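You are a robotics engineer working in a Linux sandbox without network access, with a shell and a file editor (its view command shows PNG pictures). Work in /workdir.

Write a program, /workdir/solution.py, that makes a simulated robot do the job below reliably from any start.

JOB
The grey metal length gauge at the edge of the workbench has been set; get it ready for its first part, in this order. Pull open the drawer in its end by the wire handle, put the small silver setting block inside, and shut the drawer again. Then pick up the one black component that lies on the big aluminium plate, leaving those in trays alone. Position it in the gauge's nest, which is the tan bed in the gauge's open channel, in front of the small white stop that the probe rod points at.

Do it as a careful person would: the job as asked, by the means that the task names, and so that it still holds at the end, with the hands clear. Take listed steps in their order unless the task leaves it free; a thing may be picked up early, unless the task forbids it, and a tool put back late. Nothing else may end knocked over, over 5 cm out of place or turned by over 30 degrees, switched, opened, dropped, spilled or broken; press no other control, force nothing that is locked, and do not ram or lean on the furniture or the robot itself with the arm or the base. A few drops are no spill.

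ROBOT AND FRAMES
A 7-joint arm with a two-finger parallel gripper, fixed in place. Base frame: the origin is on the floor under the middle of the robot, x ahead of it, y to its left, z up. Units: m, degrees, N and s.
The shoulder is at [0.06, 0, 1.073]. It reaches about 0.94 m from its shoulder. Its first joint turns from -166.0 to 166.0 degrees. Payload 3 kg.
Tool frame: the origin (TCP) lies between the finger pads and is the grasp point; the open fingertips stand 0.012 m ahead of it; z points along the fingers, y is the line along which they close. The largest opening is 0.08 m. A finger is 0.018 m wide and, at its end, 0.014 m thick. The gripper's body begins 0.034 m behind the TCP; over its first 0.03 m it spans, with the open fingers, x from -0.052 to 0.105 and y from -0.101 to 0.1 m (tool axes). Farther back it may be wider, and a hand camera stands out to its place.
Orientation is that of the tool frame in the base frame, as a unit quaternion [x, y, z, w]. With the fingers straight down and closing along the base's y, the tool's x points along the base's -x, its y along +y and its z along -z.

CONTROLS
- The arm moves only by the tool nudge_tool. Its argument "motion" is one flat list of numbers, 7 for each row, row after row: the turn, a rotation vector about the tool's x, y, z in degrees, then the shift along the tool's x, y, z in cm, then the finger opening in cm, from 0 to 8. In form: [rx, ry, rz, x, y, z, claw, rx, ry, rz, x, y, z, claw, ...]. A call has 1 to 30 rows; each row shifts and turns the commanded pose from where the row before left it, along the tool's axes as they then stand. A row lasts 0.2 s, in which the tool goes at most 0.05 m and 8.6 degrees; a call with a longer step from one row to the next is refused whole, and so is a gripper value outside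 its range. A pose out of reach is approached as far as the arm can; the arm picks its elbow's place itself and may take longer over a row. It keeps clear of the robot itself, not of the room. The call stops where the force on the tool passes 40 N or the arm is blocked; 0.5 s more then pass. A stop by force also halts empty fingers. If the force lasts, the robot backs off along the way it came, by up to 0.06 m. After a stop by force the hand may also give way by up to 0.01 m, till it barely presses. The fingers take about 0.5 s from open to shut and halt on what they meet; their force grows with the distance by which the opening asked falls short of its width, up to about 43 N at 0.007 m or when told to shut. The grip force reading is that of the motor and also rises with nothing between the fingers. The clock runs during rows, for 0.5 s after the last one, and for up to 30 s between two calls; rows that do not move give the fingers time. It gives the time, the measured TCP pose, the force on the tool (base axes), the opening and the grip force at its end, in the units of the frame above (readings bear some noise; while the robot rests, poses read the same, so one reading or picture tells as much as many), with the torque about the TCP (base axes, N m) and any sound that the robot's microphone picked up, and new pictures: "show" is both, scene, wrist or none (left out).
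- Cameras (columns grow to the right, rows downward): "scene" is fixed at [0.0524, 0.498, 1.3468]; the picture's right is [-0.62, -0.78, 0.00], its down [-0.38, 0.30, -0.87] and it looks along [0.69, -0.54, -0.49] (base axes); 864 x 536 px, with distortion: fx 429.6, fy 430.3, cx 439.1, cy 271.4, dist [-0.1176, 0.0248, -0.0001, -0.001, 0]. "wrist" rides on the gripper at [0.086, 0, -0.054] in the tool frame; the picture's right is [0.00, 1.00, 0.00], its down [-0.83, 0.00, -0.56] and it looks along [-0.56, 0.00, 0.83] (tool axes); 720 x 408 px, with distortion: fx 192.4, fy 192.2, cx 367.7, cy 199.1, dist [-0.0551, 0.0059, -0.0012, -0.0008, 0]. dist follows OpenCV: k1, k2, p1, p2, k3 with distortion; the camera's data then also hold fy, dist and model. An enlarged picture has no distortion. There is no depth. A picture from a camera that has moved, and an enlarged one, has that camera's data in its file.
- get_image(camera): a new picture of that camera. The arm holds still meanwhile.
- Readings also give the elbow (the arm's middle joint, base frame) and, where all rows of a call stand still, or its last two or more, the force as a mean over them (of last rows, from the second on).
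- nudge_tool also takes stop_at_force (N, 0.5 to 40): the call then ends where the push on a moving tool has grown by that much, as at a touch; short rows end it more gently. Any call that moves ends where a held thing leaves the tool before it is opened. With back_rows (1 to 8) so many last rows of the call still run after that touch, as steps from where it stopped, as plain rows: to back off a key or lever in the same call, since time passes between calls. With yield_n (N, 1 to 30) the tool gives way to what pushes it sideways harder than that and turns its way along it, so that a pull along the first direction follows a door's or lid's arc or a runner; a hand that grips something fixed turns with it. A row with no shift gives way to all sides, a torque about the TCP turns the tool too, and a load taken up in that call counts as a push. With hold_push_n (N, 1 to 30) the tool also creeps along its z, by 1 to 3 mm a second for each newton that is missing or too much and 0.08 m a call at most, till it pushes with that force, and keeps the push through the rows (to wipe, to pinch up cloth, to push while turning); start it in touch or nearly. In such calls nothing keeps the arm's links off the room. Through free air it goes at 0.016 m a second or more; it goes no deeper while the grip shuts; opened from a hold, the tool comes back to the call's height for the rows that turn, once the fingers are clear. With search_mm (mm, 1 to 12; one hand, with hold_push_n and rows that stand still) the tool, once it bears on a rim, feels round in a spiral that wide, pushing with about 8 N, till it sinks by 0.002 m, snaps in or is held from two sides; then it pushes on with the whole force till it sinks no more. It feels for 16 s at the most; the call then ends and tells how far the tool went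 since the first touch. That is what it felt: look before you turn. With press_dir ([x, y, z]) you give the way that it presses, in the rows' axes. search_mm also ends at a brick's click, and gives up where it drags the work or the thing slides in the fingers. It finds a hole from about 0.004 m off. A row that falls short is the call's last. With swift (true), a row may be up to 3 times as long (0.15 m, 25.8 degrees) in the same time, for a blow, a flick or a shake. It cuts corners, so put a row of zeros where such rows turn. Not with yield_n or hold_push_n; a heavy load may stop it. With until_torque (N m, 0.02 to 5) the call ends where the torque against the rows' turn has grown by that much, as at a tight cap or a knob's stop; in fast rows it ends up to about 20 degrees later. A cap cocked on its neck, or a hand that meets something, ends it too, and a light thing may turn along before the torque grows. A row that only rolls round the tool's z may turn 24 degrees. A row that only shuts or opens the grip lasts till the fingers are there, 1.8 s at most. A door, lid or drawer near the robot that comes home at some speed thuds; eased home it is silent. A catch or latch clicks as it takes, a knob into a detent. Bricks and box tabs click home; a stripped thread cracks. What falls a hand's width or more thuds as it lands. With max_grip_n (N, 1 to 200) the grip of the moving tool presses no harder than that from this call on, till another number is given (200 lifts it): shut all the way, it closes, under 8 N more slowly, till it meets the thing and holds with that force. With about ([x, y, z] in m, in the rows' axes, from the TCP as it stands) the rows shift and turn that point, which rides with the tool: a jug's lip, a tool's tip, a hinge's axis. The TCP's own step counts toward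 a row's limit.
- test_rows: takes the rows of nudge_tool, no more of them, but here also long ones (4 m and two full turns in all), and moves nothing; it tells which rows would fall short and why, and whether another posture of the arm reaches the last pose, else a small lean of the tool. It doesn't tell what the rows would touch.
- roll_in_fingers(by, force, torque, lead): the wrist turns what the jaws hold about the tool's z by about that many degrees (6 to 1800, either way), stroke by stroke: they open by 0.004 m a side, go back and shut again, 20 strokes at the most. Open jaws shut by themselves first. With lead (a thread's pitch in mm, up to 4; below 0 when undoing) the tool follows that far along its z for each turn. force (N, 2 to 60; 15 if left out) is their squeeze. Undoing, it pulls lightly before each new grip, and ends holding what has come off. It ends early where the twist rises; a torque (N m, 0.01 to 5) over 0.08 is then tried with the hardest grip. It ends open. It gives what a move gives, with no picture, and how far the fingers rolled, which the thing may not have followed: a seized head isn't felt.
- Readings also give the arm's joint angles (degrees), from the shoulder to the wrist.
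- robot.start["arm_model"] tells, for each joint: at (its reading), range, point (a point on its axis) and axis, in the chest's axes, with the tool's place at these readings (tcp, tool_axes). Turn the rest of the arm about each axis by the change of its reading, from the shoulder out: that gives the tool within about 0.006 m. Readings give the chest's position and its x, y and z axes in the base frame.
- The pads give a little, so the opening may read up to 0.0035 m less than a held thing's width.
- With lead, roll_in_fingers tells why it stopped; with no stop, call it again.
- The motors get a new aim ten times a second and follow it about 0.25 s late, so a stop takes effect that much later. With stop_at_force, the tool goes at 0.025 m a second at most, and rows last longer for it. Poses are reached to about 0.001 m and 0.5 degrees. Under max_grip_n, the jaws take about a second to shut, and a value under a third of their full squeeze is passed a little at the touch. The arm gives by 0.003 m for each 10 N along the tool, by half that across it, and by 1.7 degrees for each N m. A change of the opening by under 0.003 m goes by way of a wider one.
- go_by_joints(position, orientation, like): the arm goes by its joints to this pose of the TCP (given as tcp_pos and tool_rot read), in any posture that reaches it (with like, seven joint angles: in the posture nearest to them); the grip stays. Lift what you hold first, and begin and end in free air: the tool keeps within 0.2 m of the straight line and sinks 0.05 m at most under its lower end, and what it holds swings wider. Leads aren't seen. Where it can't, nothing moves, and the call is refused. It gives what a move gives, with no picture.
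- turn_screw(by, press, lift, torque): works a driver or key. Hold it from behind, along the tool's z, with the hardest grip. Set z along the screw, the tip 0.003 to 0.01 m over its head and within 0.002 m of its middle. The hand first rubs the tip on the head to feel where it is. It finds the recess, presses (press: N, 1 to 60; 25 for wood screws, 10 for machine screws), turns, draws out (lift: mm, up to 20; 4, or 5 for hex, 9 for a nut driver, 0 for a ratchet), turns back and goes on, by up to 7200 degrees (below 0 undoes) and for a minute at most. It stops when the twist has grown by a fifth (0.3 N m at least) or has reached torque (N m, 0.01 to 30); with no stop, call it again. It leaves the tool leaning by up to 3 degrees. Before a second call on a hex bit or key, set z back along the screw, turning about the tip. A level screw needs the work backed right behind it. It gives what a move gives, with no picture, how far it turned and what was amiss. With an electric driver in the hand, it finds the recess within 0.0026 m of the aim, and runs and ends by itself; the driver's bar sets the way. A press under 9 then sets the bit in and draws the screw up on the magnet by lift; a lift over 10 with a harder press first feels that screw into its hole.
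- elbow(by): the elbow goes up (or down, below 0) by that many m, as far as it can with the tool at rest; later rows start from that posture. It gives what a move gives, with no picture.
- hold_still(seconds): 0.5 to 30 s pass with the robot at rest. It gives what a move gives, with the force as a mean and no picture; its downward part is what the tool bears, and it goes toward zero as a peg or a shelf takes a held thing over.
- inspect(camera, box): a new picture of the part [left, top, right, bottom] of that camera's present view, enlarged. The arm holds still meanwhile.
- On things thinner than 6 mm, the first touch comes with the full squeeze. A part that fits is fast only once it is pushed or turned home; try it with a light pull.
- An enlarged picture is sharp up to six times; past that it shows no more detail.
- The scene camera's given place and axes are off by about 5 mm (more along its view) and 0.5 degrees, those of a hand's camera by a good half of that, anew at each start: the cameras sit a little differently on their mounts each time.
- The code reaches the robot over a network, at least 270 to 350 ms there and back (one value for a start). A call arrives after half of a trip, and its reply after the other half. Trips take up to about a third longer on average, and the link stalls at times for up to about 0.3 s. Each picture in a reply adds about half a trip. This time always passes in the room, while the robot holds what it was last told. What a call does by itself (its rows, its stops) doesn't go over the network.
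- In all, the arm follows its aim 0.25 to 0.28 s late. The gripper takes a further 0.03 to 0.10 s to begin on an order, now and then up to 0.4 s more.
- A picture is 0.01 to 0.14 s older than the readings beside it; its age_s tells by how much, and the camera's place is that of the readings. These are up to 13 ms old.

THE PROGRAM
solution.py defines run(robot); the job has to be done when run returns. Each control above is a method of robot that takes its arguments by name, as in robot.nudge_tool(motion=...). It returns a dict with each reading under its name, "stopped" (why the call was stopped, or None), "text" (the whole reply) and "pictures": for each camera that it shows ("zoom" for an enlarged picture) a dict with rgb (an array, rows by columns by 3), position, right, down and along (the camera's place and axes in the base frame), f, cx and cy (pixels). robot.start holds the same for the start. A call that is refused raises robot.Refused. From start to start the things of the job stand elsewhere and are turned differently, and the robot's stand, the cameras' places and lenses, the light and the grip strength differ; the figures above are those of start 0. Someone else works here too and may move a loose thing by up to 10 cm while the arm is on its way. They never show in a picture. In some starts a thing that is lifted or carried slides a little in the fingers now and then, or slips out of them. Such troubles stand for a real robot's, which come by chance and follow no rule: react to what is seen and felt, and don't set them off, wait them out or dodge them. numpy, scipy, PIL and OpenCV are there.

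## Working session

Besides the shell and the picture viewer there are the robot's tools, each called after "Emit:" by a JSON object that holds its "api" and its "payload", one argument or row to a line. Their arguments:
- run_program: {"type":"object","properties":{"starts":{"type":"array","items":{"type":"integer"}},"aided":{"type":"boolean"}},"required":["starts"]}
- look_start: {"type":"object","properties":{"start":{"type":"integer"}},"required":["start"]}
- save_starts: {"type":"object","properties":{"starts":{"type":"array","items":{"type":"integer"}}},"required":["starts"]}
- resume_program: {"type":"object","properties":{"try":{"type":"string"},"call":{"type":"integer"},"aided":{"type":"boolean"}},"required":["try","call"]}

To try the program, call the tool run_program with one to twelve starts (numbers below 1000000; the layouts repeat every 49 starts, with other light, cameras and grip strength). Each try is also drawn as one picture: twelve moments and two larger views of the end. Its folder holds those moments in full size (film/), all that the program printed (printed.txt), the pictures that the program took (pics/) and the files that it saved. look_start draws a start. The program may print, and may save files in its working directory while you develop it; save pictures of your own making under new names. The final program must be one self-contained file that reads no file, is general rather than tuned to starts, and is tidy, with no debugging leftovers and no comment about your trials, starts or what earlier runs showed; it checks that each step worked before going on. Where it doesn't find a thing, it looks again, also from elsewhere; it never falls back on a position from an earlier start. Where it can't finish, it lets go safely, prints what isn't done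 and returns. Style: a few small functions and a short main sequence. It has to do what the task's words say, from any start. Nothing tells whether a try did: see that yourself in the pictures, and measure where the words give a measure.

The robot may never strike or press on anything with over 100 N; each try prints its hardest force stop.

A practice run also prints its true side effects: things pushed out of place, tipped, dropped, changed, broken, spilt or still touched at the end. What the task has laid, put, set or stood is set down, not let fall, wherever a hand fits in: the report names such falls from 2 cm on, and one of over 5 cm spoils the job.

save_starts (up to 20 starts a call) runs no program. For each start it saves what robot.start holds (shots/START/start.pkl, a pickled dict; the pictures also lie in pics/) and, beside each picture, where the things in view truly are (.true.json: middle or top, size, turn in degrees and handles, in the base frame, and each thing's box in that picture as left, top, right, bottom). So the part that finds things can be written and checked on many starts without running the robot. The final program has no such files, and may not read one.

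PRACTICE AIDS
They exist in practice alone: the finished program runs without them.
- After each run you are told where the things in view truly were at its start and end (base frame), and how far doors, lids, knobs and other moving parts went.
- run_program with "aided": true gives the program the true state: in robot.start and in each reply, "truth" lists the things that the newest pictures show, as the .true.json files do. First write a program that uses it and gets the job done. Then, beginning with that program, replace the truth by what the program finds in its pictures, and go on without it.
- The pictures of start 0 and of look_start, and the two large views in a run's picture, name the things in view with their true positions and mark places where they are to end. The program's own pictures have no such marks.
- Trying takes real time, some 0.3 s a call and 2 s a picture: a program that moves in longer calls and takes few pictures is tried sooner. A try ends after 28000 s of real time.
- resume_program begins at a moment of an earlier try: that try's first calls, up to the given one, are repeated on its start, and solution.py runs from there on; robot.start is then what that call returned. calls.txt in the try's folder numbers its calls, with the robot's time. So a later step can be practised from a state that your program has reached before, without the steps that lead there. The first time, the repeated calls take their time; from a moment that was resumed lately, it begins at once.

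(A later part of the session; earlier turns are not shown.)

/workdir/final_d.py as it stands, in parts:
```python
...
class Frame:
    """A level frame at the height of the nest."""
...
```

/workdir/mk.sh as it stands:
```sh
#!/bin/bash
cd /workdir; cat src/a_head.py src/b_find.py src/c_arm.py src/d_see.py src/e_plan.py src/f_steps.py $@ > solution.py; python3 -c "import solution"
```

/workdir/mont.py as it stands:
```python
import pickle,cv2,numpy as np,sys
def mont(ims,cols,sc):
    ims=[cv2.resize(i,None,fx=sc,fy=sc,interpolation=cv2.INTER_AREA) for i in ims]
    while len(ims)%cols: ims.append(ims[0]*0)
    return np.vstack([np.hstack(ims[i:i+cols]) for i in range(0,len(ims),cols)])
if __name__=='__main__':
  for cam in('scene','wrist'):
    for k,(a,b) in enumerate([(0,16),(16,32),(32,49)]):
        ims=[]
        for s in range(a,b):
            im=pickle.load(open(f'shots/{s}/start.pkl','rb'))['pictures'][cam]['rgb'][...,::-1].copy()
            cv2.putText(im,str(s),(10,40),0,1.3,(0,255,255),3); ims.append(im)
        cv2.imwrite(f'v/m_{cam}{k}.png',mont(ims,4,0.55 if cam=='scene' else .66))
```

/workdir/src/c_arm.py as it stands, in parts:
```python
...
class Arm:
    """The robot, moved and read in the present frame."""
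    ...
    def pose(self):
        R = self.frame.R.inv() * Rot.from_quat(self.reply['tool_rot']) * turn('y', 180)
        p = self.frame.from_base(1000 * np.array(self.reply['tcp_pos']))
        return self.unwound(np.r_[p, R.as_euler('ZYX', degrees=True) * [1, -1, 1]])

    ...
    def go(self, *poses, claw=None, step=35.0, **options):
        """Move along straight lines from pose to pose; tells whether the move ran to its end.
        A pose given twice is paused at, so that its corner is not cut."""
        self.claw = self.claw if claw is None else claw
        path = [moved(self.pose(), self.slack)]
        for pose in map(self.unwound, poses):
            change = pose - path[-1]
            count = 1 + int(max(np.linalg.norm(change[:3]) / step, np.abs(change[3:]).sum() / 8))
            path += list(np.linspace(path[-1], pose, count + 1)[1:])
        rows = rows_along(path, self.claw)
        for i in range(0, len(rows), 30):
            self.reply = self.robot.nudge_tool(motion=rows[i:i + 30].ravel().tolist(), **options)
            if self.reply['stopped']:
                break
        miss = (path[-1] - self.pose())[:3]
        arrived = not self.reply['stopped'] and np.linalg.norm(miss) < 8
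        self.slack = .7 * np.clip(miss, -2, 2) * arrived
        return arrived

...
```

Emit:
{"api": "run_program", "payload": {
  "starts": [7001,7005,7010,7014,7019,7023,7028,7032,7035,7040,7044,7047]
}}

```text
start 7001: the program ran to its end; ended at 153 s after 72 calls; force stops 0; side effects: none; picture: runs/062_start7001/film.png
truly, at the start (base frame, m): gauge drawer middle [0.431, 0.404, 0.79], slid to 0.0 (shut 0.0, open 0.15); setting block middle [0.472, 0.48, 0.837], turned -44.0 degrees; finished component middle [0.601, 0.635, 0.868], turned 99.0 degrees; gauge nest top [0.455, 0.6, 0.832], turned 90.0 degrees; thin air tube middle [0.346, 0.602, 0.821]; steel rod middle [0.436, 0.521, 0.836], turned 90.0 degrees
truly, at the end (base frame, m): gauge drawer middle [0.431, 0.404, 0.79], slid to -0.0 (shut 0.0, open 0.15); finished component middle [0.454, 0.598, 0.835], turned -179.0 degrees; gauge nest top [0.455, 0.6, 0.832], turned 90.0 degrees; steel rod middle [0.436, 0.521, 0.836], turned 90.0 degrees; gauge probe middle [0.455, 0.681, 0.836], slid to -0.0 (shut 0.0, open 0.036); thin air tube middle [0.346, 0.602, 0.821]; long nylon shim middle [0.458, 0.783, 0.902], turned 90.0 degrees; finished component middle [0.589, 0.501, 0.824], turned 90.0 degrees; finished component middle [0.588, 0.534, 0.807], turned 89.0 degrees; finished component middle [0.546, 0.468, 0.807], turned 91.0 degrees; finished component middle [0.546, 0.435, 0.824], turned 90.0 degrees; finished component middle [0.589, 0.468, 0.824], turned 89.0 degrees; finished component middle [0.632, 0.534, 0.824], turned 91.0 degrees; finished component middle [0.546, 0.435, 0.807], turned 90.0 degrees; finished component middle [0.589, 0.435, 0.824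], turned 91.0 degrees; blister tray middle [0.652, 0.468, 0.839], turned 90.0 degrees
truly, parts that move: gauge drawer slides from 0 (shut) to 150 (open) mm: 0 at the start, 0 to 130.6 on the way, -0 at the end; reset button slides from 0 (shut) to 4 (open) mm: -0 at the start, -0 to -0 on the way, -0 at the end; gauge button slides from 0 (shut) to 4 (open) mm: -0 at the start, -0 to -0 on the way, -0 at the end; nip button slides from 0 (shut) to 4 (open) mm: -0 at the start, -0 to -0 on the way, -0 at the end; bench power switch turns from 0 (shut) to 90 (open) degrees: 90 at the start, 90 to 90 on the way, 90 at the end; gauge probe slides from 0 (shut) to 36 (open) mm: -0 at the start, -0 to -0 on the way, -0 at the end; second far bristle tips slides from 0 (shut) to 28 (open) mm: -0 at the start, -0 to -0 on the way, -0 at the end; second far bristle tuft turns from 0 (shut) to 50 (open) degrees: -0 at the start, -0 to -0 on the way, -0 at the end

start 7005: the program ran to its end; ended at 182 s after 87 calls; force stops 0; side effects: none; picture: runs/062_start7005/film.png
truly, at the start (base frame, m): gauge drawer middle [0.591, 0.263, 0.79], slid to 0.0 (shut 0.0, open 0.15); setting block middle [0.631, 0.274, 0.837], turned -50.0 degrees; finished component middle [0.851, 0.339, 0.868], turned -127.0 degrees; gauge nest top [0.746, 0.385, 0.832], turned 45.0 degrees; steel rod middle [0.676, 0.343, 0.836], turned 45.0 degrees; finished component middle [0.693, 0.205, 0.824], turned 45.0 degrees
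truly, at the end (base frame, m): gauge drawer middle [0.591, 0.263, 0.79], slid to -0.0 (shut 0.0, open 0.15); finished component middle [0.748, 0.387, 0.835], turned 135.0 degrees; gauge nest top [0.746, 0.385, 0.832], turned 45.0 degrees; steel rod middle [0.676, 0.343, 0.836], turned 45.0 degrees; gauge probe middle [0.803, 0.443, 0.836], slid to -0.0 (shut 0.0, open 0.036); thin air tube middle [0.67, 0.464, 0.821]; long nylon shim middle [0.877, 0.512, 0.902], turned 45.0 degrees; finished component middle [0.771, 0.221, 0.824], turned 45.0 degrees; finished component middle [0.793, 0.244, 0.807], turned 44.0 degrees; finished component middle [0.716, 0.228, 0.807], turned 46.0 degrees; finished component middle [0.693, 0.205, 0.824], turned 45.0 degrees; finished component middle [0.747, 0.197, 0.824], turned 44.0 degrees; finished component middle [0.824, 0.213, 0.824], turned 46.0 degrees; finished component middle [0.724, 0.174, 0.824], turned 46.0 degrees; blister tray middle [0.793, 0.153, 0.839], turned 45.0 degrees; finished component middle [0.7, 0.151, 0.824], turned 44.0 degrees
truly, parts that move: gauge drawer slides from 0 (shut) to 150 (open) mm: 0 at the start, 0 to 130.7 on the way, -0 at the end; reset button slides from 0 (shut) to 4 (open) mm: -0 at the start, -0 to -0 on the way, -0 at the end; gauge button slides from 0 (shut) to 4 (open) mm: -0 at the start, -0 to -0 on the way, -0 at the end; nip button slides from 0 (shut) to 4 (open) mm: -0 at the start, -0 to -0 on the way, -0 at the end; bench power switch turns from 0 (shut) to 90 (open) degrees: 90 at the start, 90 to 90 on the way, 90 at the end; gauge probe slides from 0 (shut) to 36 (open) mm: -0 at the start, -0 to -0 on the way, -0 at the end; second far bristle tips slides from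 0 (shut) to 28 (open) mm: -0 at the start, -0 to -0 on the way, -0 at the end

start 7010: the program ran to its end; ended at 195 s after 89 calls; force stops 0; side effects: none; picture: runs/062_start7010/film.png
truly, at the start (base frame, m): gauge drawer middle [0.454, -0.381, 0.79], slid to 0.0 (shut 0.0, open 0.15); setting block middle [0.409, -0.361, 0.837], turned 107.0 degrees; finished component middle [0.712, -0.62, 0.868], turned -85.0 degrees; gauge nest top [0.65, -0.405, 0.832], turned 0.0 degrees; bench power switch middle [0.064, -0.617, 0.84], turned to 90.0 degrees (shut 0.0, open 90.0); nip button middle [0.117, -0.617, 0.837], slid to -0.0 (shut 0.0, open 0.004); gauge button middle [0.167, -0.617, 0.837], slid to -0.0 (shut 0.0, open 0.004); reset button middle [0.216, -0.617, 0.837], slid to -0.0 (shut 0.0, open 0.004); parts scale middle [-0.1, -0.65, 0.789], turned 0.0 degrees
truly, at the end (base frame, m): gauge drawer middle [0.454, -0.381, 0.79], slid to -0.0 (shut 0.0, open 0.15); finished component middle [0.65, -0.406, 0.835], turned -89.0 degrees; gauge nest top [0.65, -0.405, 0.832], turned 0.0 degrees; steel rod middle [0.571, -0.386, 0.836], turned 0.0 degrees; gauge probe middle [0.731, -0.405, 0.836], slid to -0.0 (shut 0.0, open 0.036); thin air tube middle [0.652, -0.296, 0.821]; long nylon shim middle [0.833, -0.408, 0.902], turned 0.0 degrees; finished component middle [0.551, -0.539, 0.824], turned 0.0 degrees; finished component middle [0.584, -0.538, 0.807], turned -1.0 degrees; finished component middle [0.518, -0.496, 0.807], turned 1.0 degrees; finished component middle [0.485, -0.496, 0.824], turned 0.0 degrees; finished component middle [0.518, -0.539, 0.824], turned -1.0 degrees; finished component middle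 [0.584, -0.582, 0.824], turned 1.0 degrees; finished component middle [0.485, -0.496, 0.807], turned 0.0 degrees; finished component middle [0.485, -0.539, 0.824], turned 1.0 degrees; blister tray middle [0.518, -0.602, 0.839], turned 0.0 degrees
truly, parts that move: gauge drawer slides from 0 (shut) to 150 (open) mm: 0 at the start, 0 to 130.2 on the way, -0 at the end; bench power switch turns from 0 (shut) to 90 (open) degrees: 90 at the start, 90 to 90 on the way, 90 at the end; nip button slides from 0 (shut) to 4 (open) mm: -0 at the start, -0 to -0 on the way, -0 at the end; gauge button slides from 0 (shut) to 4 (open) mm: -0 at the start, -0 to -0 on the way, -0 at the end; reset button slides from 0 (shut) to 4 (open) mm: -0 at the start, -0 to -0 on the way, -0 at the end; gauge probe slides from 0 (shut) to 36 (open) mm: -0 at the start, -0 to -0 on the way, -0 at the end; second far bristle tips slides from 0 (shut) to 28 (open) mm: -0 at the start, -0 to -0 on the way, -0 at the end; second far bristle tuft turns from 0 (shut) to 50 (open) degrees: -0 at the start, -0 to -0 on the way, -0 at the end

start 7014: the program ran to its end; ended at 191 s after 91 calls; force stops 0; side effects: none; picture: runs/062_start7014/film.png
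truly, at the start (base frame, m): gauge drawer middle [0.481, 0.354, 0.79], slid to 0.0 (shut 0.0, open 0.15); setting block middle [0.505, 0.289, 0.837], turned -91.0 degrees; finished component middle [0.732, 0.542, 0.868], turned 62.0 degrees; gauge nest top [0.505, 0.55, 0.832], turned 90.0 degrees; thin air tube middle [0.396, 0.552, 0.821]; steel rod middle [0.485, 0.471, 0.836], turned 90.0 degrees
truly, at the end (base frame, m): gauge drawer middle [0.481, 0.354, 0.79], slid to -0.0 (shut 0.0, open 0.15); finished component middle [0.505, 0.548, 0.835], turned -179.0 degrees; gauge nest top [0.505, 0.55, 0.832], turned 90.0 degrees; steel rod middle [0.485, 0.471, 0.836], turned 90.0 degrees; gauge probe middle [0.505, 0.631, 0.836], slid to -0.0 (shut 0.0, open 0.036); thin air tube middle [0.396, 0.552, 0.821]; finished component middle [0.639, 0.451, 0.824], turned 90.0 degrees; finished component middle [0.638, 0.484, 0.807], turned 89.0 degrees; finished component middle [0.596, 0.418, 0.807], turned 91.0 degrees; finished component middle [0.596, 0.385, 0.824], turned 90.0 degrees; finished component middle [0.639, 0.418, 0.824], turned 89.0 degrees; finished component middle [0.682, 0.484, 0.824], turned 91.0 degrees; finished component middle [0.596, 0.385, 0.807], turned 90.0 degrees; finished component middle [0.639, 0.385, 0.824], turned 91.0 degrees; blister tray middle [0.702, 0.418, 0.839], turned 90.0 degrees; finished component middle [0.638, 0.352, 0.824], turned 89.0 degrees
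truly, parts that move: gauge drawer slides from 0 (shut) to 150 (open) mm: 0 at the start, 0 to 130.7 on the way, -0 at the end; reset button slides from 0 (shut) to 4 (open) mm: -0 at the start, -0 to -0 on the way, -0 at the end; gauge button slides from 0 (shut) to 4 (open) mm: -0 at the start, -0 to -0 on the way, -0 at the end; nip button slides from 0 (shut) to 4 (open) mm: -0 at the start, -0 to -0 on the way, -0 at the end; bench power switch turns from 0 (shut) to 90 (open) degrees: 90 at the start, 90 to 90 on the way, 90 at the end; gauge probe slides from 0 (shut) to 36 (open) mm: -0 at the start, -0 to -0 on the way, -0 at the end; second far bristle tips slides from 0 (shut) to 28 (open) mm: -0 at the start, -0 to -0 on the way, -0 at the end; far nipper jaw turns from 0 (shut) to 7 (open) degrees: 7 at the start, 7 to 7 on the way, 7 at the end

start 7019: the program ran to its end; ended at 247 s after 107 calls; force stops 0; side effects: setting block tipped; picture: runs/062_start7019/film.png
truly, at the start (base frame, m): gauge drawer middle [0.193, -0.59, 0.79], slid to 0.0 (shut 0.0, open 0.15); setting block middle [0.258, -0.565, 0.837], turned -32.0 degrees; finished component middle [0.323, -0.877, 0.868], turned 89.0 degrees; gauge nest top [0.315, -0.746, 0.832], turned -45.0 degrees; nip button middle [-0.212, -0.519, 0.837], slid to -0.0 (shut 0.0, open 0.004); bench power switch middle [-0.249, -0.482, 0.84], turned to 90.0 degrees (shut 0.0, open 90.0); gauge button middle [-0.177, -0.554, 0.837], slid to -0.0 (shut 0.0, open 0.004); reset button middle [-0.142, -0.589, 0.837], slid to -0.0 (shut 0.0, open 0.004); parts scale middle [-0.389, -0.389, 0.789], turned -45.0 degrees; ink pad middle [-0.308, -0.598, 0.788], turned -45.0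 degrees; parts scale tare button middle [-0.411, -0.489, 0.799], slid to -0.0 (shut 0.0, open 0.002); raw component middle [-0.189, -0.702, 0.787], turned -42.0 degrees; finished component middle [0.081, -0.7, 0.824], turned -46.0 degrees
truly, at the end (base frame, m): finished component middle [0.316, -0.746, 0.835], turned 45.0 degrees; gauge nest top [0.315, -0.746, 0.832], turned -45.0 degrees; steel rod middle [0.273, -0.676, 0.836], turned -45.0 degrees; gauge probe middle [0.372, -0.803, 0.836], slid to -0.0 (shut 0.0, open 0.036); thin air tube middle [0.393, -0.67, 0.821]; long nylon shim middle [0.442, -0.877, 0.902], turned -45.0 degrees; finished component middle [0.15, -0.771, 0.824], turned -45.0 degrees; finished component middle [0.174, -0.793, 0.807], turned -46.0 degrees; finished component middle [0.157, -0.716, 0.807], turned -44.0 degrees; finished component middle [0.127, -0.747, 0.824], turned -46.0 degrees; finished component middle [0.143, -0.824, 0.824], turned -44.0 degrees; blister tray middle [0.082, -0.793, 0.839], turned -45.0 degrees; blister tray middle [0.081, -0.793, 0.822], turned -45.0 degrees; finished component middle [0.113, -0.854, 0.807], turned -44.0 degrees; blister tray middle [0.082, -0.793, 0.805], turned -45.0 degrees; finished component middle [0.09, -0.831, 0.807], turned -45.0 degrees
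truly, parts that move: gauge drawer slides from 0 (shut) to 150 (open) mm: 0 at the start, 0 to 129.7 on the way, -0 at the end; nip button slides from 0 (shut) to 4 (open) mm: -0 at the start, -0 to -0 on the way, -0 at the end; bench power switch turns from 0 (shut) to 90 (open) degrees: 90 at the start, 90 to 90 on the way, 90 at the end; gauge button slides from 0 (shut) to 4 (open) mm: -0 at the start, -0 to -0 on the way, -0 at the end; reset button slides from 0 (shut) to 4 (open) mm: -0 at the start, -0 to -0 on the way, -0 at the end; parts scale tare button slides from 0 (shut) to 2 (open) mm: -0 at the start, -0 to -0 on the way, -0 at the end; gauge probe slides from 0 (shut) to 36 (open) mm: -0 at the start, -0 to -0 on the way, -0 at the end; second far bristle tips slides from 0 (shut) to 28 (open) mm: -0 at the start, -0 to -0 on the way, -0 at the end

start 7023: the program ran to its end; ended at 143 s after 72 calls; force stops 0; side effects: none; picture: runs/062_start7023/film.png
truly, at the start (base frame, m): gauge drawer middle [0.131, 0.504, 0.79], slid to 0.0 (shut 0.0, open 0.15); setting block middle [0.157, 0.568, 0.837], turned -117.0 degrees; gauge drawer tray top [0.131, 0.49, 0.778], turned 90.0 degrees; finished component middle [0.415, 0.727, 0.868], turned -173.0 degrees; gauge nest top [0.155, 0.7, 0.832], turned 90.0 degrees; first far bristle tips middle [0.454, 0.55, 0.928], slid to -0.0 (shut 0.0, open 0.028); second far bristle tips middle [0.448, 0.581, 0.928], slid to -0.0 (shut 0.0, open 0.028); second left bristle tips middle [0.483, 0.535, 0.928], slid to -0.0 (shut 0.0, open 0.028); far nipper jaw middle [0.483, 0.582, 0.951], turned to 7.0 degrees (shut 0.0, open 7.0); first far bristle tuft middle [0.454, 0.55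, 0.895], turned to -0.0 degrees (shut 0.0, open 50.0); finished component middle [0.374, 0.503, 0.841], turned 89.0 degrees; second far bristle tuft middle [0.448, 0.581, 0.895], turned to -0.0 degrees (shut 0.0, open 50.0); second left bristle tuft middle [0.483, 0.535, 0.896], turned to 0.0 degrees (shut 0.0, open 50.0); finished component middle [0.331, 0.502, 0.824], turned 91.0 degrees; finished component middle [0.288, 0.502, 0.824], turned 89.0 degrees; first left bristle tips middle [0.517, 0.531, 0.928], slid to -0.0 (shut 0.0, open 0.028)
truly, at the end (base frame, m): gauge drawer middle [0.131, 0.504, 0.79], slid to 0.0 (shut 0.0, open 0.15); finished component middle [0.156, 0.702, 0.835], turned 179.0 degrees; gauge nest top [0.155, 0.7, 0.832], turned 90.0 degrees; steel rod middle [0.135, 0.621, 0.836], turned 90.0 degrees; gauge probe middle [0.155, 0.781, 0.836], slid to -0.0 (shut 0.0, open 0.036); nylon shim middle [0.118, 0.859, 0.902], turned 90.0 degrees; thin air tube middle [0.046, 0.702, 0.821]; nylon shim middle [0.118, 0.869, 0.902], turned 90.0 degrees; long nylon shim middle [0.158, 0.883, 0.902], turned 90.0 degrees; finished component middle [0.289, 0.601, 0.824], turned 90.0 degrees; finished component middle [0.288, 0.634, 0.807], turned 89.0 degrees; finished component middle [0.246, 0.568, 0.807], turned 91.0 degrees; finished component middle [0.289, 0.568, 0.824], turned 89.0 degrees; finished component middle [0.332, 0.634, 0.824], turned 91.0 degrees; blister tray middle [0.352, 0.568, 0.839], turned 90.0 degrees; blister tray middle [0.353, 0.568, 0.822], turned 90.0 degrees
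truly, parts that move: gauge drawer slides from 0 (shut) to 150 (open) mm: 0 at the start, 0 to 130.7 on the way, 0 at the end; first far bristle tips slides from 0 (shut) to 28 (open) mm: -0 at the start, -0 to -0 on the way, -0 at the end; second far bristle tips slides from 0 (shut) to 28 (open) mm: -0 at the start, -0 to -0 on the way, -0 at the end; second left bristle tips slides from 0 (shut) to 28 (open) mm: -0 at the start, -0 to -0 on the way, -0 at the end; far nipper jaw turns from 0 (shut) to 7 (open) degrees: 7 at the start, 7 to 7 on the way, 7 at the end; first far bristle tuft turns from 0 (shut) to 50 (open) degrees: -0 at the start, -0 to -0 on the way, -0 at the end; second far bristle tuft turns from 0 (shut) to 50 (open) degrees: -0 at the start, -0 to -0 on the way, -0 at the end; second left bristle tuft turns from 0 (shut) to 50 (open) degrees: 0 at the start, 0 to 0 on the way, 0 at the end

start 7028: the program ran to its end; ended at 150 s after 72 calls; force stops 0; side effects: none; picture: runs/062_start7028/film.png
truly, at the start (base frame, m): gauge drawer middle [0.604, -0.331, 0.79], slid to 0.0 (shut 0.0, open 0.15); setting block middle [0.604, -0.293, 0.837], turned -73.0 degrees; finished component middle [0.791, -0.477, 0.868], turned -115.0 degrees; gauge nest top [0.8, -0.355, 0.832], turned 0.0 degrees; bench power switch middle [0.214, -0.567, 0.84], turned to 90.0 degrees (shut 0.0, open 90.0); nip button middle [0.267, -0.567, 0.837], slid to -0.0 (shut 0.0, open 0.004); gauge button middle [0.317, -0.567, 0.837], slid to -0.0 (shut 0.0, open 0.004); reset button middle [0.366, -0.567, 0.837], slid to -0.0 (shut 0.0, open 0.004); parts scale middle [0.05, -0.6, 0.789], turned 0.0 degrees
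truly, at the end (base frame, m): gauge drawer middle [0.604, -0.331, 0.79], slid to -0.0 (shut 0.0, open 0.15); finished component middle [0.798, -0.355, 0.835], turned -89.0 degrees; gauge nest top [0.8, -0.355, 0.832], turned 0.0 degrees; steel rod middle [0.721, -0.336, 0.836], turned 0.0 degrees; gauge probe middle [0.881, -0.355, 0.836], slid to -0.0 (shut 0.0, open 0.036); thin air tube middle [0.802, -0.246, 0.821]; finished component middle [0.701, -0.489, 0.824], turned 0.0 degrees; finished component middle [0.734, -0.488, 0.807], turned -1.0 degrees; finished component middle [0.668, -0.446, 0.807], turned 1.0 degrees; finished component middle [0.635, -0.446, 0.824], turned 0.0 degrees; finished component middle [0.668, -0.489, 0.824], turned -1.0 degrees; finished component middle [0.734, -0.532, 0.824], turned 1.0 degrees; finished component middle [0.635, -0.489, 0.824], turned 1.0 degrees; blister tray middle [0.668, -0.552, 0.839], turned 0.0 degrees; finished component middle [0.602, -0.488, 0.824], turned -1.0 degrees; finished component middle [0.635, -0.532, 0.824], turned -2.0 degrees
truly, parts that move: gauge drawer slides from 0 (shut) to 150 (open) mm: 0 at the start, 0 to 130.5 on the way, -0 at the end; bench power switch turns from 0 (shut) to 90 (open) degrees: 90 at the start, 90 to 90 on the way, 90 at the end; nip button slides from 0 (shut) to 4 (open) mm: -0 at the start, -0 to -0 on the way, -0 at the end; gauge button slides from 0 (shut) to 4 (open) mm: -0 at the start, -0 to -0 on the way, -0 at the end; reset button slides from 0 (shut) to 4 (open) mm: -0 at the start, -0 to -0 on the way, -0 at the end; gauge probe slides from 0 (shut) to 36 (open) mm: -0 at the start, -0 to -0 on the way, -0 at the end; second far bristle tips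 slides from 0 (shut) to 28 (open) mm: -0 at the start, -0 to -0 on the way, -0 at the end

start 7032: the program ran to its end; ended at 179 s after 87 calls; force stops 0; side effects: none; picture: runs/062_start7032/film.png
truly, at the start (base frame, m): gauge drawer middle [0.59, -0.09, 0.79], slid to 0.0 (shut 0.0, open 0.15); setting block middle [0.564, -0.104, 0.837], turned 52.0 degrees; finished component middle [0.923, 0.012, 0.868], turned -149.0 degrees; gauge nest top [0.746, 0.032, 0.832], turned 45.0 degrees; steel rod middle [0.676, -0.01, 0.836], turned 45.0 degrees; finished component middle [0.693, -0.149, 0.824], turned 45.0 degrees; finished component middle [0.7, -0.203, 0.824], turned 44.0 degrees; finished component middle [0.693, -0.149, 0.807], turned 45.0 degrees; finished component middle [0.724, -0.179, 0.824], turned 46.0 degrees; finished component middle [0.716, -0.126, 0.807], turned 46.0 degrees; finished component middle [0.747, -0.156, 0.824], turned 44.0 degrees; finished component middle [0.731, -0.233, 0.824], turned 46.0 degrees; finished component middle [0.754, -0.21, 0.824], turned 43.0 degrees; finished component middle [0.771, -0.133, 0.824], turned 45.0 degrees; finished component middle [0.761, -0.263, 0.841], turned 44.0 degrees; thin air tube middle [0.67, 0.11, 0.821]
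truly, at the end (base frame, m): gauge drawer middle [0.59, -0.09, 0.79], slid to -0.0 (shut 0.0, open 0.15); finished component middle [0.746, 0.031, 0.835], turned 135.0 degrees; gauge nest top [0.746, 0.032, 0.832], turned 45.0 degrees; steel rod middle [0.676, -0.01, 0.836], turned 45.0 degrees; gauge probe middle [0.803, 0.089, 0.836], slid to -0.0 (shut 0.0, open 0.036); thin air tube middle [0.67, 0.11, 0.821]; finished component middle [0.771, -0.133, 0.824], turned 45.0 degrees; finished component middle [0.793, -0.109, 0.807], turned 44.0 degrees; finished component middle [0.716, -0.126, 0.807], turned 46.0 degrees; finished component middle [0.693, -0.149, 0.824], turned 45.0 degrees; finished component middle [0.747, -0.156, 0.824], turned 44.0 degrees; finished component middle [0.824, -0.14, 0.824], turned 46.0 degrees; finished component middle [0.693, -0.149, 0.807], turned 45.0 degrees; finished component middle [0.724, -0.179, 0.824], turned 46.0 degrees; blister tray middle [0.793, -0.201, 0.839], turned 45.0 degrees; finished component middle [0.7, -0.203, 0.824], turned 44.0 degrees
truly, parts that move: gauge drawer slides from 0 (shut) to 150 (open) mm: 0 at the start, 0 to 130.1 on the way, -0 at the end; reset button slides from 0 (shut) to 4 (open) mm: -0 at the start, -0 to -0 on the way, -0 at the end; gauge button slides from 0 (shut) to 4 (open) mm: -0 at the start, -0 to -0 on the way, -0 at the end; nip button slides from 0 (shut) to 4 (open) mm: -0 at the start, -0 to -0 on the way, -0 at the end; bench power switch turns from 0 (shut) to 90 (open) degrees: 90 at the start, 90 to 90 on the way, 90 at the end; gauge probe slides from 0 (shut) to 36 (open) mm: -0 at the start, -0 to -0 on the way, -0 at the end; second far bristle tips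 slides from 0 (shut) to 28 (open) mm: -0 at the start, -0 to -0 on the way, -0 at the end

start 7035: the program ran to its end; ended at 193 s after 101 calls; force stops 0; side effects: none; picture: runs/062_start7035/film.png
truly, at the start (base frame, m): gauge drawer middle [0.131, 0.504, 0.79], slid to 0.0 (shut 0.0, open 0.15); setting block middle [0.164, 0.494, 0.837], turned 61.0 degrees; gauge drawer tray top [0.131, 0.49, 0.778], turned 90.0 degrees; finished component middle [0.355, 0.785, 0.868], turned -148.0 degrees; gauge nest top [0.155, 0.7, 0.832], turned 90.0 degrees; reset button middle [0.367, 0.266, 0.837], slid to -0.0 (shut 0.0, open 0.004); gauge button middle [0.367, 0.217, 0.837], slid to -0.0 (shut 0.0, open 0.004); finished component middle [0.288, 0.502, 0.824], turned 89.0 degrees; finished component middle [0.246, 0.535, 0.824], turned 90.0 degrees; finished component middle [0.331, 0.502, 0.824], turned 91.0 degrees; nip button middle [0.367, 0.167, 0.837], slid to -0.0 (shut 0.0, open 0.004); finished component middle [0.289, 0.535, 0.824], turned 91.0 degrees; finished component middle [0.246, 0.535, 0.807], turned 90.0 degrees; finished component middle [0.374, 0.503, 0.841], turned 89.0 degrees; finished component middle [0.332, 0.535, 0.824], turned 88.0 degrees; finished component middle [0.289, 0.568, 0.824], turned 89.0 degrees
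truly, at the end (base frame, m): gauge drawer middle [0.131, 0.504, 0.79], slid to -0.0 (shut 0.0, open 0.15); finished component middle [0.154, 0.696, 0.835], turned -179.0 degrees; gauge nest top [0.155, 0.7, 0.832], turned 90.0 degrees; steel rod middle [0.135, 0.621, 0.836], turned 90.0 degrees; gauge probe middle [0.155, 0.781, 0.836], slid to -0.0 (shut 0.0, open 0.036); thin air tube middle [0.046, 0.702, 0.821]; long nylon shim middle [0.158, 0.883, 0.902], turned 90.0 degrees; finished component middle [0.289, 0.601, 0.824], turned 90.0 degrees; finished component middle [0.288, 0.634, 0.807], turned 89.0 degrees; finished component middle [0.246, 0.568, 0.807], turned 91.0 degrees; finished component middle [0.289, 0.568, 0.824], turned 89.0 degrees; finished component middle [0.332, 0.634, 0.824], turned 91.0 degrees; blister tray middle [0.352, 0.568, 0.839], turned 90.0 degrees; blister tray middle [0.353, 0.568, 0.822], turned 90.0 degrees; finished component middle [0.374, 0.634, 0.807], turned 91.0 degrees; blister tray middle [0.353, 0.568, 0.805], turned 90.0 degrees
truly, parts that move: gauge drawer slides from 0 (shut) to 150 (open) mm: 0 at the start, 0 to 131 on the way, -0 at the end; reset button slides from 0 (shut) to 4 (open) mm: -0 at the start, -0 to -0 on the way, -0 at the end; gauge button slides from 0 (shut) to 4 (open) mm: -0 at the start, -0 to -0 on the way, -0 at the end; nip button slides from 0 (shut) to 4 (open) mm: -0 at the start, -0 to -0 on the way, -0 at the end; bench power switch turns from 0 (shut) to 90 (open) degrees: 90 at the start, 90 to 90 on the way, 90 at the end; gauge probe slides from 0 (shut) to 36 (open) mm: -0 at the start, -0 to -0 on the way, -0 at the end; second far bristle tips slides from 0 (shut)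 to 28 (open) mm: -0 at the start, -0 to -0 on the way, -0 at the end; far nipper jaw turns from 0 (shut) to 7 (open) degrees: 7 at the start, 7 to 7 on the way, 7 at the end

start 7040: the program ran to its end; ended at 195 s after 95 calls; force stops 0; side effects: none; picture: runs/062_start7040/film.png
truly, at the start (base frame, m): gauge drawer middle [0.454, -0.281, 0.79], slid to 0.0 (shut 0.0, open 0.15); setting block middle [0.501, -0.271, 0.837], turned 120.0 degrees; finished component middle [0.73, -0.534, 0.868], turned 154.0 degrees; gauge nest top [0.65, -0.305, 0.832], turned 0.0 degrees; nip button middle [0.117, -0.517, 0.837], slid to -0.0 (shut 0.0, open 0.004); bench power switch middle [0.064, -0.517, 0.84], turned to 90.0 degrees (shut 0.0, open 90.0); gauge button middle [0.167, -0.517, 0.837], slid to -0.0 (shut 0.0, open 0.004); reset button middle [0.216, -0.517, 0.837], slid to -0.0 (shut 0.0, open 0.004); parts scale middle [-0.1, -0.55, 0.789], turned 0.0 degrees; ink pad middle [0.105, -0.64, 0.788], turned 0.0 degrees; raw component middle [0.263, -0.63, 0.787], turned 3.0 degrees; parts scale tare button middle [-0.045, -0.636, 0.799], slid to -0.0 (shut 0.0, open 0.002); raw component middle [0.315, -0.62, 0.787], turned 0.0 degrees; finished component middle [0.452, -0.438, 0.824], turned -1.0 degrees; finished component middle [0.452, -0.481, 0.824], turned 1.0 degrees; finished component middle [0.453, -0.524, 0.841], turned -1.0 degrees
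truly, at the end (base frame, m): gauge drawer middle [0.454, -0.281, 0.79], slid to -0.0 (shut 0.0, open 0.15); finished component middle [0.652, -0.306, 0.835], turned 89.0 degrees; gauge nest top [0.65, -0.305, 0.832], turned 0.0 degrees; steel rod middle [0.571, -0.286, 0.836], turned 0.0 degrees; gauge probe middle [0.731, -0.305, 0.836], slid to -0.0 (shut 0.0, open 0.036); thin air tube middle [0.652, -0.196, 0.821]; long nylon shim middle [0.833, -0.308, 0.902], turned 0.0 degrees; finished component middle [0.551, -0.439, 0.824], turned 0.0 degrees; finished component middle [0.584, -0.438, 0.807], turned -1.0 degrees; finished component middle [0.518, -0.396, 0.807], turned 1.0 degrees; finished component middle [0.485, -0.396, 0.824], turned 0.0 degrees; finished component middle [0.518, -0.439, 0.824], turned -1.0 degrees; finished component middle [0.584, -0.482, 0.824], turned 1.0 degrees; finished component middle [0.485, -0.396, 0.807], turned 0.0 degrees; finished component middle [0.485, -0.439, 0.824], turned 1.0 degrees; blister tray middle [0.518, -0.502, 0.839], turned 0.0 degrees
truly, parts that move: gauge drawer slides from 0 (shut) to 150 (open) mm: 0 at the start, 0 to 130.6 on the way, -0 at the end; nip button slides from 0 (shut) to 4 (open) mm: -0 at the start, -0 to -0 on the way, -0 at the end; bench power switch turns from 0 (shut) to 90 (open) degrees: 90 at the start, 90 to 90 on the way, 90 at the end; gauge button slides from 0 (shut) to 4 (open) mm: -0 at the start, -0 to -0 on the way, -0 at the end; reset button slides from 0 (shut) to 4 (open) mm: -0 at the start, -0 to -0 on the way, -0 at the end; parts scale tare button slides from 0 (shut) to 2 (open) mm: -0 at the start, -0 to -0 on the way, -0 at the end; gauge probe slides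 from 0 (shut) to 36 (open) mm: -0 at the start, -0 to -0 on the way, -0 at the end; second far bristle tips slides from 0 (shut) to 28 (open) mm: -0 at the start, -0 to -0 on the way, -0 at the end

start 7044: the program ran to its end; ended at 147 s after 72 calls; force stops 0; side effects: none; picture: runs/062_start7044/film.png
truly, at the start (base frame, m): gauge drawer middle [0.181, 0.504, 0.79], slid to 0.0 (shut 0.0, open 0.15); setting block middle [0.192, 0.537, 0.837], turned -106.0 degrees; finished component middle [0.363, 0.818, 0.868], turned -3.0 degrees; gauge nest top [0.205, 0.7, 0.832], turned 90.0 degrees; steel rod middle [0.185, 0.621, 0.836], turned 90.0 degrees; thin air tube middle [0.096, 0.702, 0.821]; finished component middle [0.296, 0.535, 0.824], turned 90.0 degrees; finished component middle [0.296, 0.535, 0.807], turned 90.0 degrees; finished component middle [0.296, 0.568, 0.807], turned 91.0 degrees; gauge probe middle [0.205, 0.781, 0.836], slid to -0.0 (shut 0.0, open 0.036); nylon shim middle [0.168, 0.859, 0.902], turned 90.0 degrees; finished component middle [0.338, 0.502, 0.824], turned 89.0 degrees; finished component middle [0.339, 0.535, 0.824], turned 91.0 degrees; nylon shim middle [0.168, 0.869, 0.902], turned 90.0 degrees; finished component middle [0.339, 0.568, 0.824], turned 89.0 degrees; finished component middle [0.339, 0.601, 0.824], turned 90.0 degrees
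truly, at the end (base frame, m): gauge drawer middle [0.181, 0.504, 0.79], slid to -0.0 (shut 0.0, open 0.15); finished component middle [0.206, 0.697, 0.835], turned 1.0 degrees; gauge nest top [0.205, 0.7, 0.832], turned 90.0 degrees; steel rod middle [0.185, 0.621, 0.836], turned 90.0 degrees; gauge probe middle [0.205, 0.781, 0.836], slid to -0.0 (shut 0.0, open 0.036); nylon shim middle [0.168, 0.859, 0.902], turned 90.0 degrees; thin air tube middle [0.096, 0.702, 0.821]; nylon shim middle [0.168, 0.869, 0.902], turned 90.0 degrees; long nylon shim middle [0.208, 0.883, 0.902], turned 90.0 degrees; finished component middle [0.339, 0.601, 0.824], turned 90.0 degrees; finished component middle [0.338, 0.634, 0.807], turned 89.0 degrees; finished component middle [0.296, 0.568, 0.807], turned 91.0 degrees; finished component middle [0.339, 0.568, 0.824], turned 89.0 degrees; finished component middle [0.382, 0.634, 0.824], turned 91.0 degrees; blister tray middle [0.402, 0.568, 0.839], turned 90.0 degrees; finished component middle [0.338, 0.502, 0.824], turned 89.0 degrees
truly, parts that move: gauge drawer slides from 0 (shut) to 150 (open) mm: 0 at the start, 0 to 129.9 on the way, -0 at the end; gauge probe slides from 0 (shut) to 36 (open) mm: -0 at the start, -0 to -0 on the way, -0 at the end; reset button slides from 0 (shut) to 4 (open) mm: -0 at the start, -0 to -0 on the way, -0 at the end; gauge button slides from 0 (shut) to 4 (open) mm: -0 at the start, -0 to -0 on the way, -0 at the end; nip button slides from 0 (shut) to 4 (open) mm: -0 at the start, -0 to -0 on the way, -0 at the end; bench power switch turns from 0 (shut) to 90 (open) degrees: 90 at the start, 90 to 90 on the way, 90 at the end; second far bristle tips slides from 0 (shut) to 28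 (open) mm: -0 at the start, -0 to -0 on the way, -0 at the end

start 7047: the program ran to its end; ended at 147 s after 72 calls; force stops 0; side effects: none; picture: runs/062_start7047/film.png
truly, at the start (base frame, m): gauge drawer middle [0.231, 0.404, 0.79], slid to 0.0 (shut 0.0, open 0.15); setting block middle [0.271, 0.399, 0.837], turned 127.0 degrees; finished component middle [0.536, 0.699, 0.868], turned -32.0 degrees; gauge nest top [0.255, 0.6, 0.832], turned 90.0 degrees; steel rod middle [0.235, 0.521, 0.836], turned 90.0 degrees; finished component middle [0.345, 0.435, 0.824], turned 90.0 degrees; finished component middle [0.345, 0.435, 0.807], turned 90.0 degrees; finished component middle [0.388, 0.402, 0.824], turned 89.0 degrees; finished component middle [0.345, 0.468, 0.807], turned 91.0 degrees; thin air tube middle [0.145, 0.602, 0.821]; finished component middle [0.388, 0.435, 0.824], turned 91.0 degrees; finished component middle [0.389, 0.468, 0.824], turned 89.0 degrees; finished component middle [0.389, 0.501, 0.824], turned 90.0 degrees; finished component middle [0.431, 0.402, 0.824], turned 91.0 degrees; finished component middle [0.431, 0.435, 0.824], turned 88.0 degrees; blister tray middle [0.452, 0.469, 0.839], turned 90.0 degrees
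truly, at the end (base frame, m): gauge drawer middle [0.231, 0.404, 0.79], slid to -0.0 (shut 0.0, open 0.15); finished component middle [0.256, 0.6, 0.835], turned 1.0 degrees; gauge nest top [0.255, 0.6, 0.832], turned 90.0 degrees; steel rod middle [0.235, 0.521, 0.836], turned 90.0 degrees; gauge probe middle [0.255, 0.681, 0.836], slid to -0.0 (shut 0.0, open 0.036); nylon shim middle [0.218, 0.759, 0.902], turned 90.0 degrees; thin air tube middle [0.145, 0.602, 0.821]; nylon shim middle [0.218, 0.769, 0.902], turned 90.0 degrees; long nylon shim middle [0.257, 0.783, 0.902], turned 90.0 degrees; finished component middle [0.389, 0.501, 0.824], turned 90.0 degrees; finished component middle [0.388, 0.534, 0.807], turned 89.0 degrees; finished component middle [0.345, 0.468, 0.807], turned 91.0 degrees; finished component middle [0.345, 0.435, 0.824], turned 90.0 degrees; finished component middle [0.389, 0.468, 0.824], turned 89.0 degrees; finished component middle [0.432, 0.534, 0.824], turned 91.0 degrees; finished component middle [0.388, 0.435, 0.824], turned 91.0 degrees
truly, parts that move: gauge drawer slides from 0 (shut) to 150 (open) mm: 0 at the start, 0 to 131.4 on the way, -0 at the end; reset button slides from 0 (shut) to 4 (open) mm: -0 at the start, -0 to -0 on the way, -0 at the end; gauge button slides from 0 (shut) to 4 (open) mm: -0 at the start, -0 to -0 on the way, -0 at the end; nip button slides from 0 (shut) to 4 (open) mm: -0 at the start, -0 to -0 on the way, -0 at the end; bench power switch turns from 0 (shut) to 90 (open) degrees: 90 at the start, 90 to 90 on the way, 90 at the end; gauge probe slides from 0 (shut) to 36 (open) mm: -0 at the start, -0 to -0 on the way, -0 at the end; second far bristle tips slides from 0 (shut) to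 28 (open) mm: -0 at the start, -0 to -0 on the way, -0 at the end; far nipper jaw turns from 0 (shut) to 7 (open) degrees: 7 at the start, 7 to 7 on the way, 7 at the end
```

```bash
cd /workdir; ls runs/062_start7019/pics | grep png | tr '\n' ' '; echo; sed -n 15,62p runs/062_start7019/calls.txt | tr '\n' ';' | sed 's/nudge_tool/n/g'; echo; python3 - <<'E'
import cv2,glob,numpy as np
from mont import mont
fs=[f for f in sorted(glob.glob('runs/062_start7019/pics/*_zoom.png'))][3:11]
ims=[]
for f in fs:
    im=cv2.resize(cv2.imread(f),(720,408)); cv2.putText(im,f[-12:-9],(10,40),0,1.3,(0,255,255),3); ims.append(im)
cv2.imwrite('v/a.png',mont(ims,4,.6))
E
```

```text
000_scene.png 000_wrist.png 003_wrist.png 007_zoom.png 010_zoom.png 012_zoom.png 028_zoom.png 031_zoom.png 045_zoom.png 065_zoom.png 068_zoom.png 076_zoom.png 090_zoom.png 098_zoom.png 115_zoom.png 118_zoom.png 133_zoom.png 
15 32.5 s n;16 35.6 s n;17 37.7 s n;18 38.8 s n;19 40.2 s n;20 42.1 s n;21 46.6 s n;22 47.0 s inspect;23 49.1 s n;24 50.6 s n;25 51.0 s inspect;26 52.9 s n;27 56.6 s n;28 57.8 s n;29 59.7 s n;30 63.2 s n;31 64.3 s n;32 65.5 s n;33 67.2 s n;34 68.6 s n;35 69.9 s n;36 70.3 s inspect;37 71.8 s n;38 76.3 s n;39 78.0 s n;40 79.8 s n;41 81.0 s n;42 82.1 s n;43 87.9 s n;44 94.2 s n;45 96.4 s n;46 97.5 s n;47 99.5 s n;48 104.4 s n;49 105.9 s n;50 106.3 s inspect;51 108.0 s n;52 110.3 s n;53 110.7 s inspect;54 119.9 s n;55 126.8 s n;56 128.4 s n;57 130.8 s n;58 132.8 s n;59 133.2 s inspect;60 140.2 s n;61 144.7 s n;62 148.6 s n;
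```

View /workdir/v/a.png

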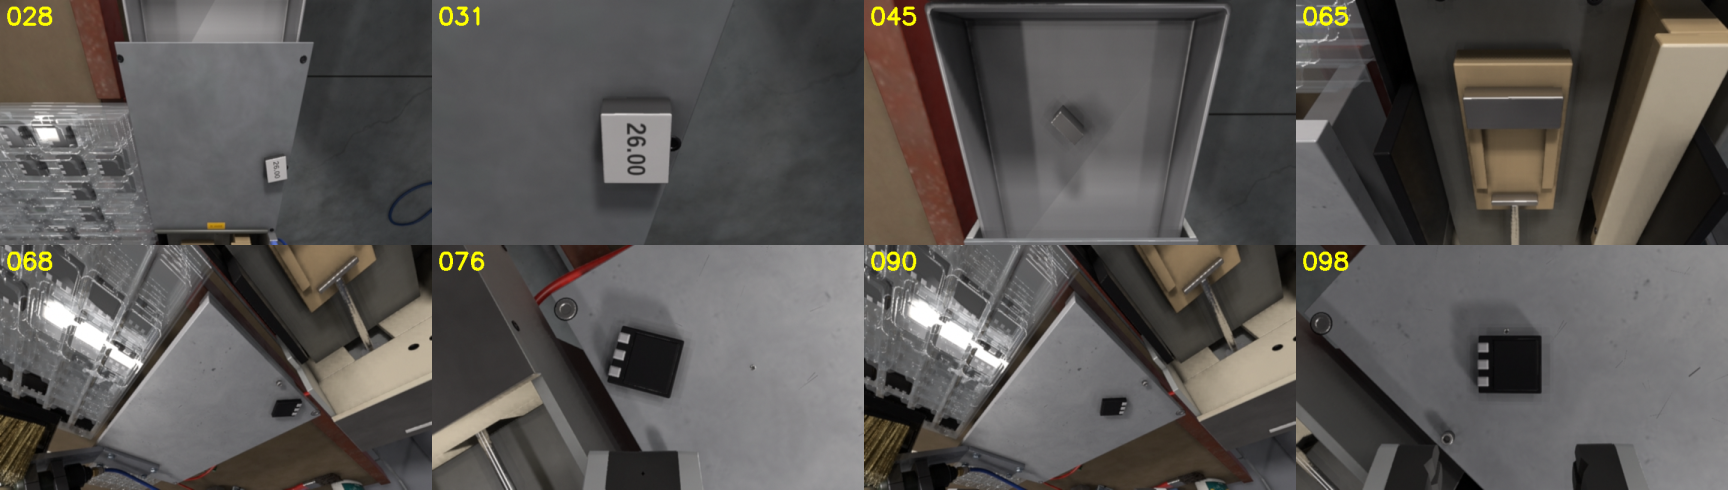

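```bash
cd /workdir && cat > src/x_blk.py <<'E'

def nest_component(arm): pass
def shut_drawer(arm, out): pass
E
./mk.sh src/dbg.py src/x_blk.py; sed -n '/^Thing/,/^def /p' src/d_see.py | head -20; grep -n "BLOCK" src/d_see.py
```

```text
Thing = namedtuple('Thing', 'name length width height gap dark sure')
Spot = namedtuple('Spot', 'foot yaw score')
BLOCK = Thing('setting block', 26, 20, 9, 4, False, .6)
COMPONENT = Thing('component', 25.5, 23.5, 6, 1.2, True, .53)


def around(p, reach):
53:BLOCK = Thing('setting block', 26, 20, 9, 4, False, .6)
```

Emit:
{"api": "run_program", "payload": {
  "starts": [7019]
}}

```text
start 7019: the program ran to its end; ended at 80 s after 39 calls; force stops 0; side effects: none; picture: runs/063_start7019/film.png
truly, at the start (base frame, m): gauge drawer middle [0.193, -0.59, 0.79], slid to 0.0 (shut 0.0, open 0.15); setting block middle [0.258, -0.565, 0.837], turned -32.0 degrees; finished component middle [0.323, -0.877, 0.868], turned 89.0 degrees; gauge nest top [0.315, -0.746, 0.832], turned -45.0 degrees; nip button middle [-0.212, -0.519, 0.837], slid to -0.0 (shut 0.0, open 0.004); bench power switch middle [-0.249, -0.482, 0.84], turned to 90.0 degrees (shut 0.0, open 90.0); gauge button middle [-0.177, -0.554, 0.837], slid to -0.0 (shut 0.0, open 0.004); reset button middle [-0.142, -0.589, 0.837], slid to -0.0 (shut 0.0, open 0.004); parts scale middle [-0.389, -0.389, 0.789], turned -45.0 degrees; ink pad middle [-0.308, -0.598, 0.788], turned -45.0 degrees; parts scale tare button middle [-0.411, -0.489, 0.799], slid to -0.0 (shut 0.0, open 0.002); raw component middle [-0.189, -0.702, 0.787], turned -42.0 degrees; finished component middle [0.081, -0.7, 0.824], turned -46.0 degrees
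truly, at the end (base frame, m): gauge drawer middle [0.102, -0.499, 0.79], slid to 0.1288 (shut 0.0, open 0.15); setting block middle [0.094, -0.49, 0.783], turned -45.0 degrees; gauge drawer tray top [0.092, -0.489, 0.778], turned -45.0 degrees; finished component middle [0.323, -0.877, 0.868], turned 89.0 degrees; gauge nest top [0.315, -0.746, 0.832], turned -45.0 degrees; finished component middle [0.134, -0.693, 0.824], turned -45.0 degrees; finished component middle [0.081, -0.7, 0.824], turned -46.0 degrees; finished component middle [0.134, -0.693, 0.807], turned -45.0 degrees; finished component middle [0.104, -0.724, 0.824], turned -44.0 degrees; steel rod middle [0.273, -0.676, 0.836], turned -45.0 degrees; finished component middle [0.157, -0.716, 0.807], turned -44.0 degrees; finished component middle [0.05, -0.731, 0.824], turned -44.0 degrees; finished component middle [0.127, -0.747, 0.824], turned -46.0 degrees; finished component middle [0.073, -0.754, 0.824], turned -47.0 degrees; finished component middle [0.02, -0.761, 0.841], turned -46.0 degrees; finished component middle [0.15, -0.771, 0.824], turned -45.0 degrees
truly, parts that move: gauge drawer slides from 0 (shut) to 150 (open) mm: 0 at the start, 0 to 130.3 on the way, 128.8 at the end; nip button slides from 0 (shut) to 4 (open) mm: -0 at the start, -0 to -0 on the way, -0 at the end; bench power switch turns from 0 (shut) to 90 (open) degrees: 90 at the start, 90 to 90 on the way, 90 at the end; gauge button slides from 0 (shut) to 4 (open) mm: -0 at the start, -0 to -0 on the way, -0 at the end; reset button slides from 0 (shut) to 4 (open) mm: -0 at the start, -0 to -0 on the way, -0 at the end; parts scale tare button slides from 0 (shut) to 2 (open) mm: -0 at the start, -0 to -0 on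 the way, -0 at the end; gauge probe slides from 0 (shut) to 36 (open) mm: -0 at the start, -0 to -0 on the way, -0 at the end
```

```bash
cd /workdir && d=$(ls -d runs/*_start7019 | tail -1); grep -v miss $d/log.txt | tail -18 | cut -c1-250; ./mk.sh
```

```text
  [25] pic 6 relocate
  coarse 0.95 [-169.    87.5    1. ]
  locate setting block [-181. -157.   76.  100.    1.] (array([-168.8,   87.8,    1. ]), 14, 0.96)
  [26] nudge t52 [-168.8   88.    25.1] [14.1  0.4 -0. ] F [ 0.7 -0.4 -0.6] w32.2/0 [-90  28  20 117 -14  38 -30]  
  [27] nudge t56 [-169.1   87.5   13.4] [14.1 -0.1 -0.1] F [-0.9  0.2  0.3] w32.2/0 [-90  29  19 117 -15  37 -30] stopped in row 16: the force on the tool changed by as much as was asked; the commanded pose now lies on the row's line, as far along as
  [28] nudge t58 [-169.    87.6   17.9] [14.1  0.1 -0.2] F [ 0.3 -0.6  0.8] w32.2/0 [-90  28  19 117 -15  37 -30]  
  [29] nudge t60 [-169.1   87.5   17.4] [13.7 -0.1 -0.1] F [-0.5  0.5  0. ] w18.9/23 [-90  28  19 117 -15  37 -30]  
  [30] nudge t62 [-338.2   25.1  -10.5] [ 0.4 -0.1 -0. ] F [ 0.1  0.3 -0.7] w18.9/23 [-102   18   14  139  -11   24  -34]  
  [31] nudge t69 [-339.1   25.5  -36.6] [ 0.4 -0.1 -0. ] F [0.4 0.2 0.5] w18.9/23 [-100   22   12  138  -13   21  -32] stopped in row 27: the force on the tool changed by as much as was asked; the commanded pose now lies on the row's line, as far alo
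  [32] nudge t70 [-339.    25.4  -36.6] [-0.1 -0.1 -0. ] F [0.2 0.  0.3] w29.9/0 [-100   22   12  138  -13   20  -32]  
  [33] nudge t71 [-339.    25.4  -24.3] [-0.1 -0.1 -0. ] F [-0.2  0.4  0.2] w29.9/0 [-100   20   13  138  -12   22  -32]  
  [34] nudge t73 [-339.6   25.3   18.3] [-0.2 -0.1 -0. ] F [ 0.3 -0.8  0.1] w29.9/0 [-102   14   15  140   -8   28  -36]  
  [35] nudge t75 [-338.9   25.8  165.8] [-0.1 -0.1 -0. ] F [-0.2  0.  -0.3] w29.9/0 [-101   -5   15  135    1   49  -42]  
  [36] nudge t76 [-298.1   24.5  164.1] [0.2 0.1 0.4] F [-0.6 -0.6 -0.2] w80.2/0 [-99   1  16 129   0  50 -39]  
  [37] nudge t78 [-299.8   24.7   99.2] [ 0.2 -0.1 -0. ] F [-0.5  0.3  0.5] w80.2/0 [-98   7  14 133  -3  41 -37]  
  [38] pic 7 tray_filled
  TRAY 0.55
  [39] nudge t79 [-299.3   24.1  165. ] [ 0.2 -0.  -0.3] F [ 0.6 -0.8 -0.9] w80.2/0 [-97   0  14 130   0  50 -38]  
```

```bash
cd /workdir && cat > src/x_rep.py <<'E'

def run(robot):
    arm = Arm(robot); arm.frame = Frame(315, -746, -45)
    print(arm.pose().round(1)); print(robot.start['text'][:700])
E
./mk.sh src/x_rep.py
```

```text
(no output)
```

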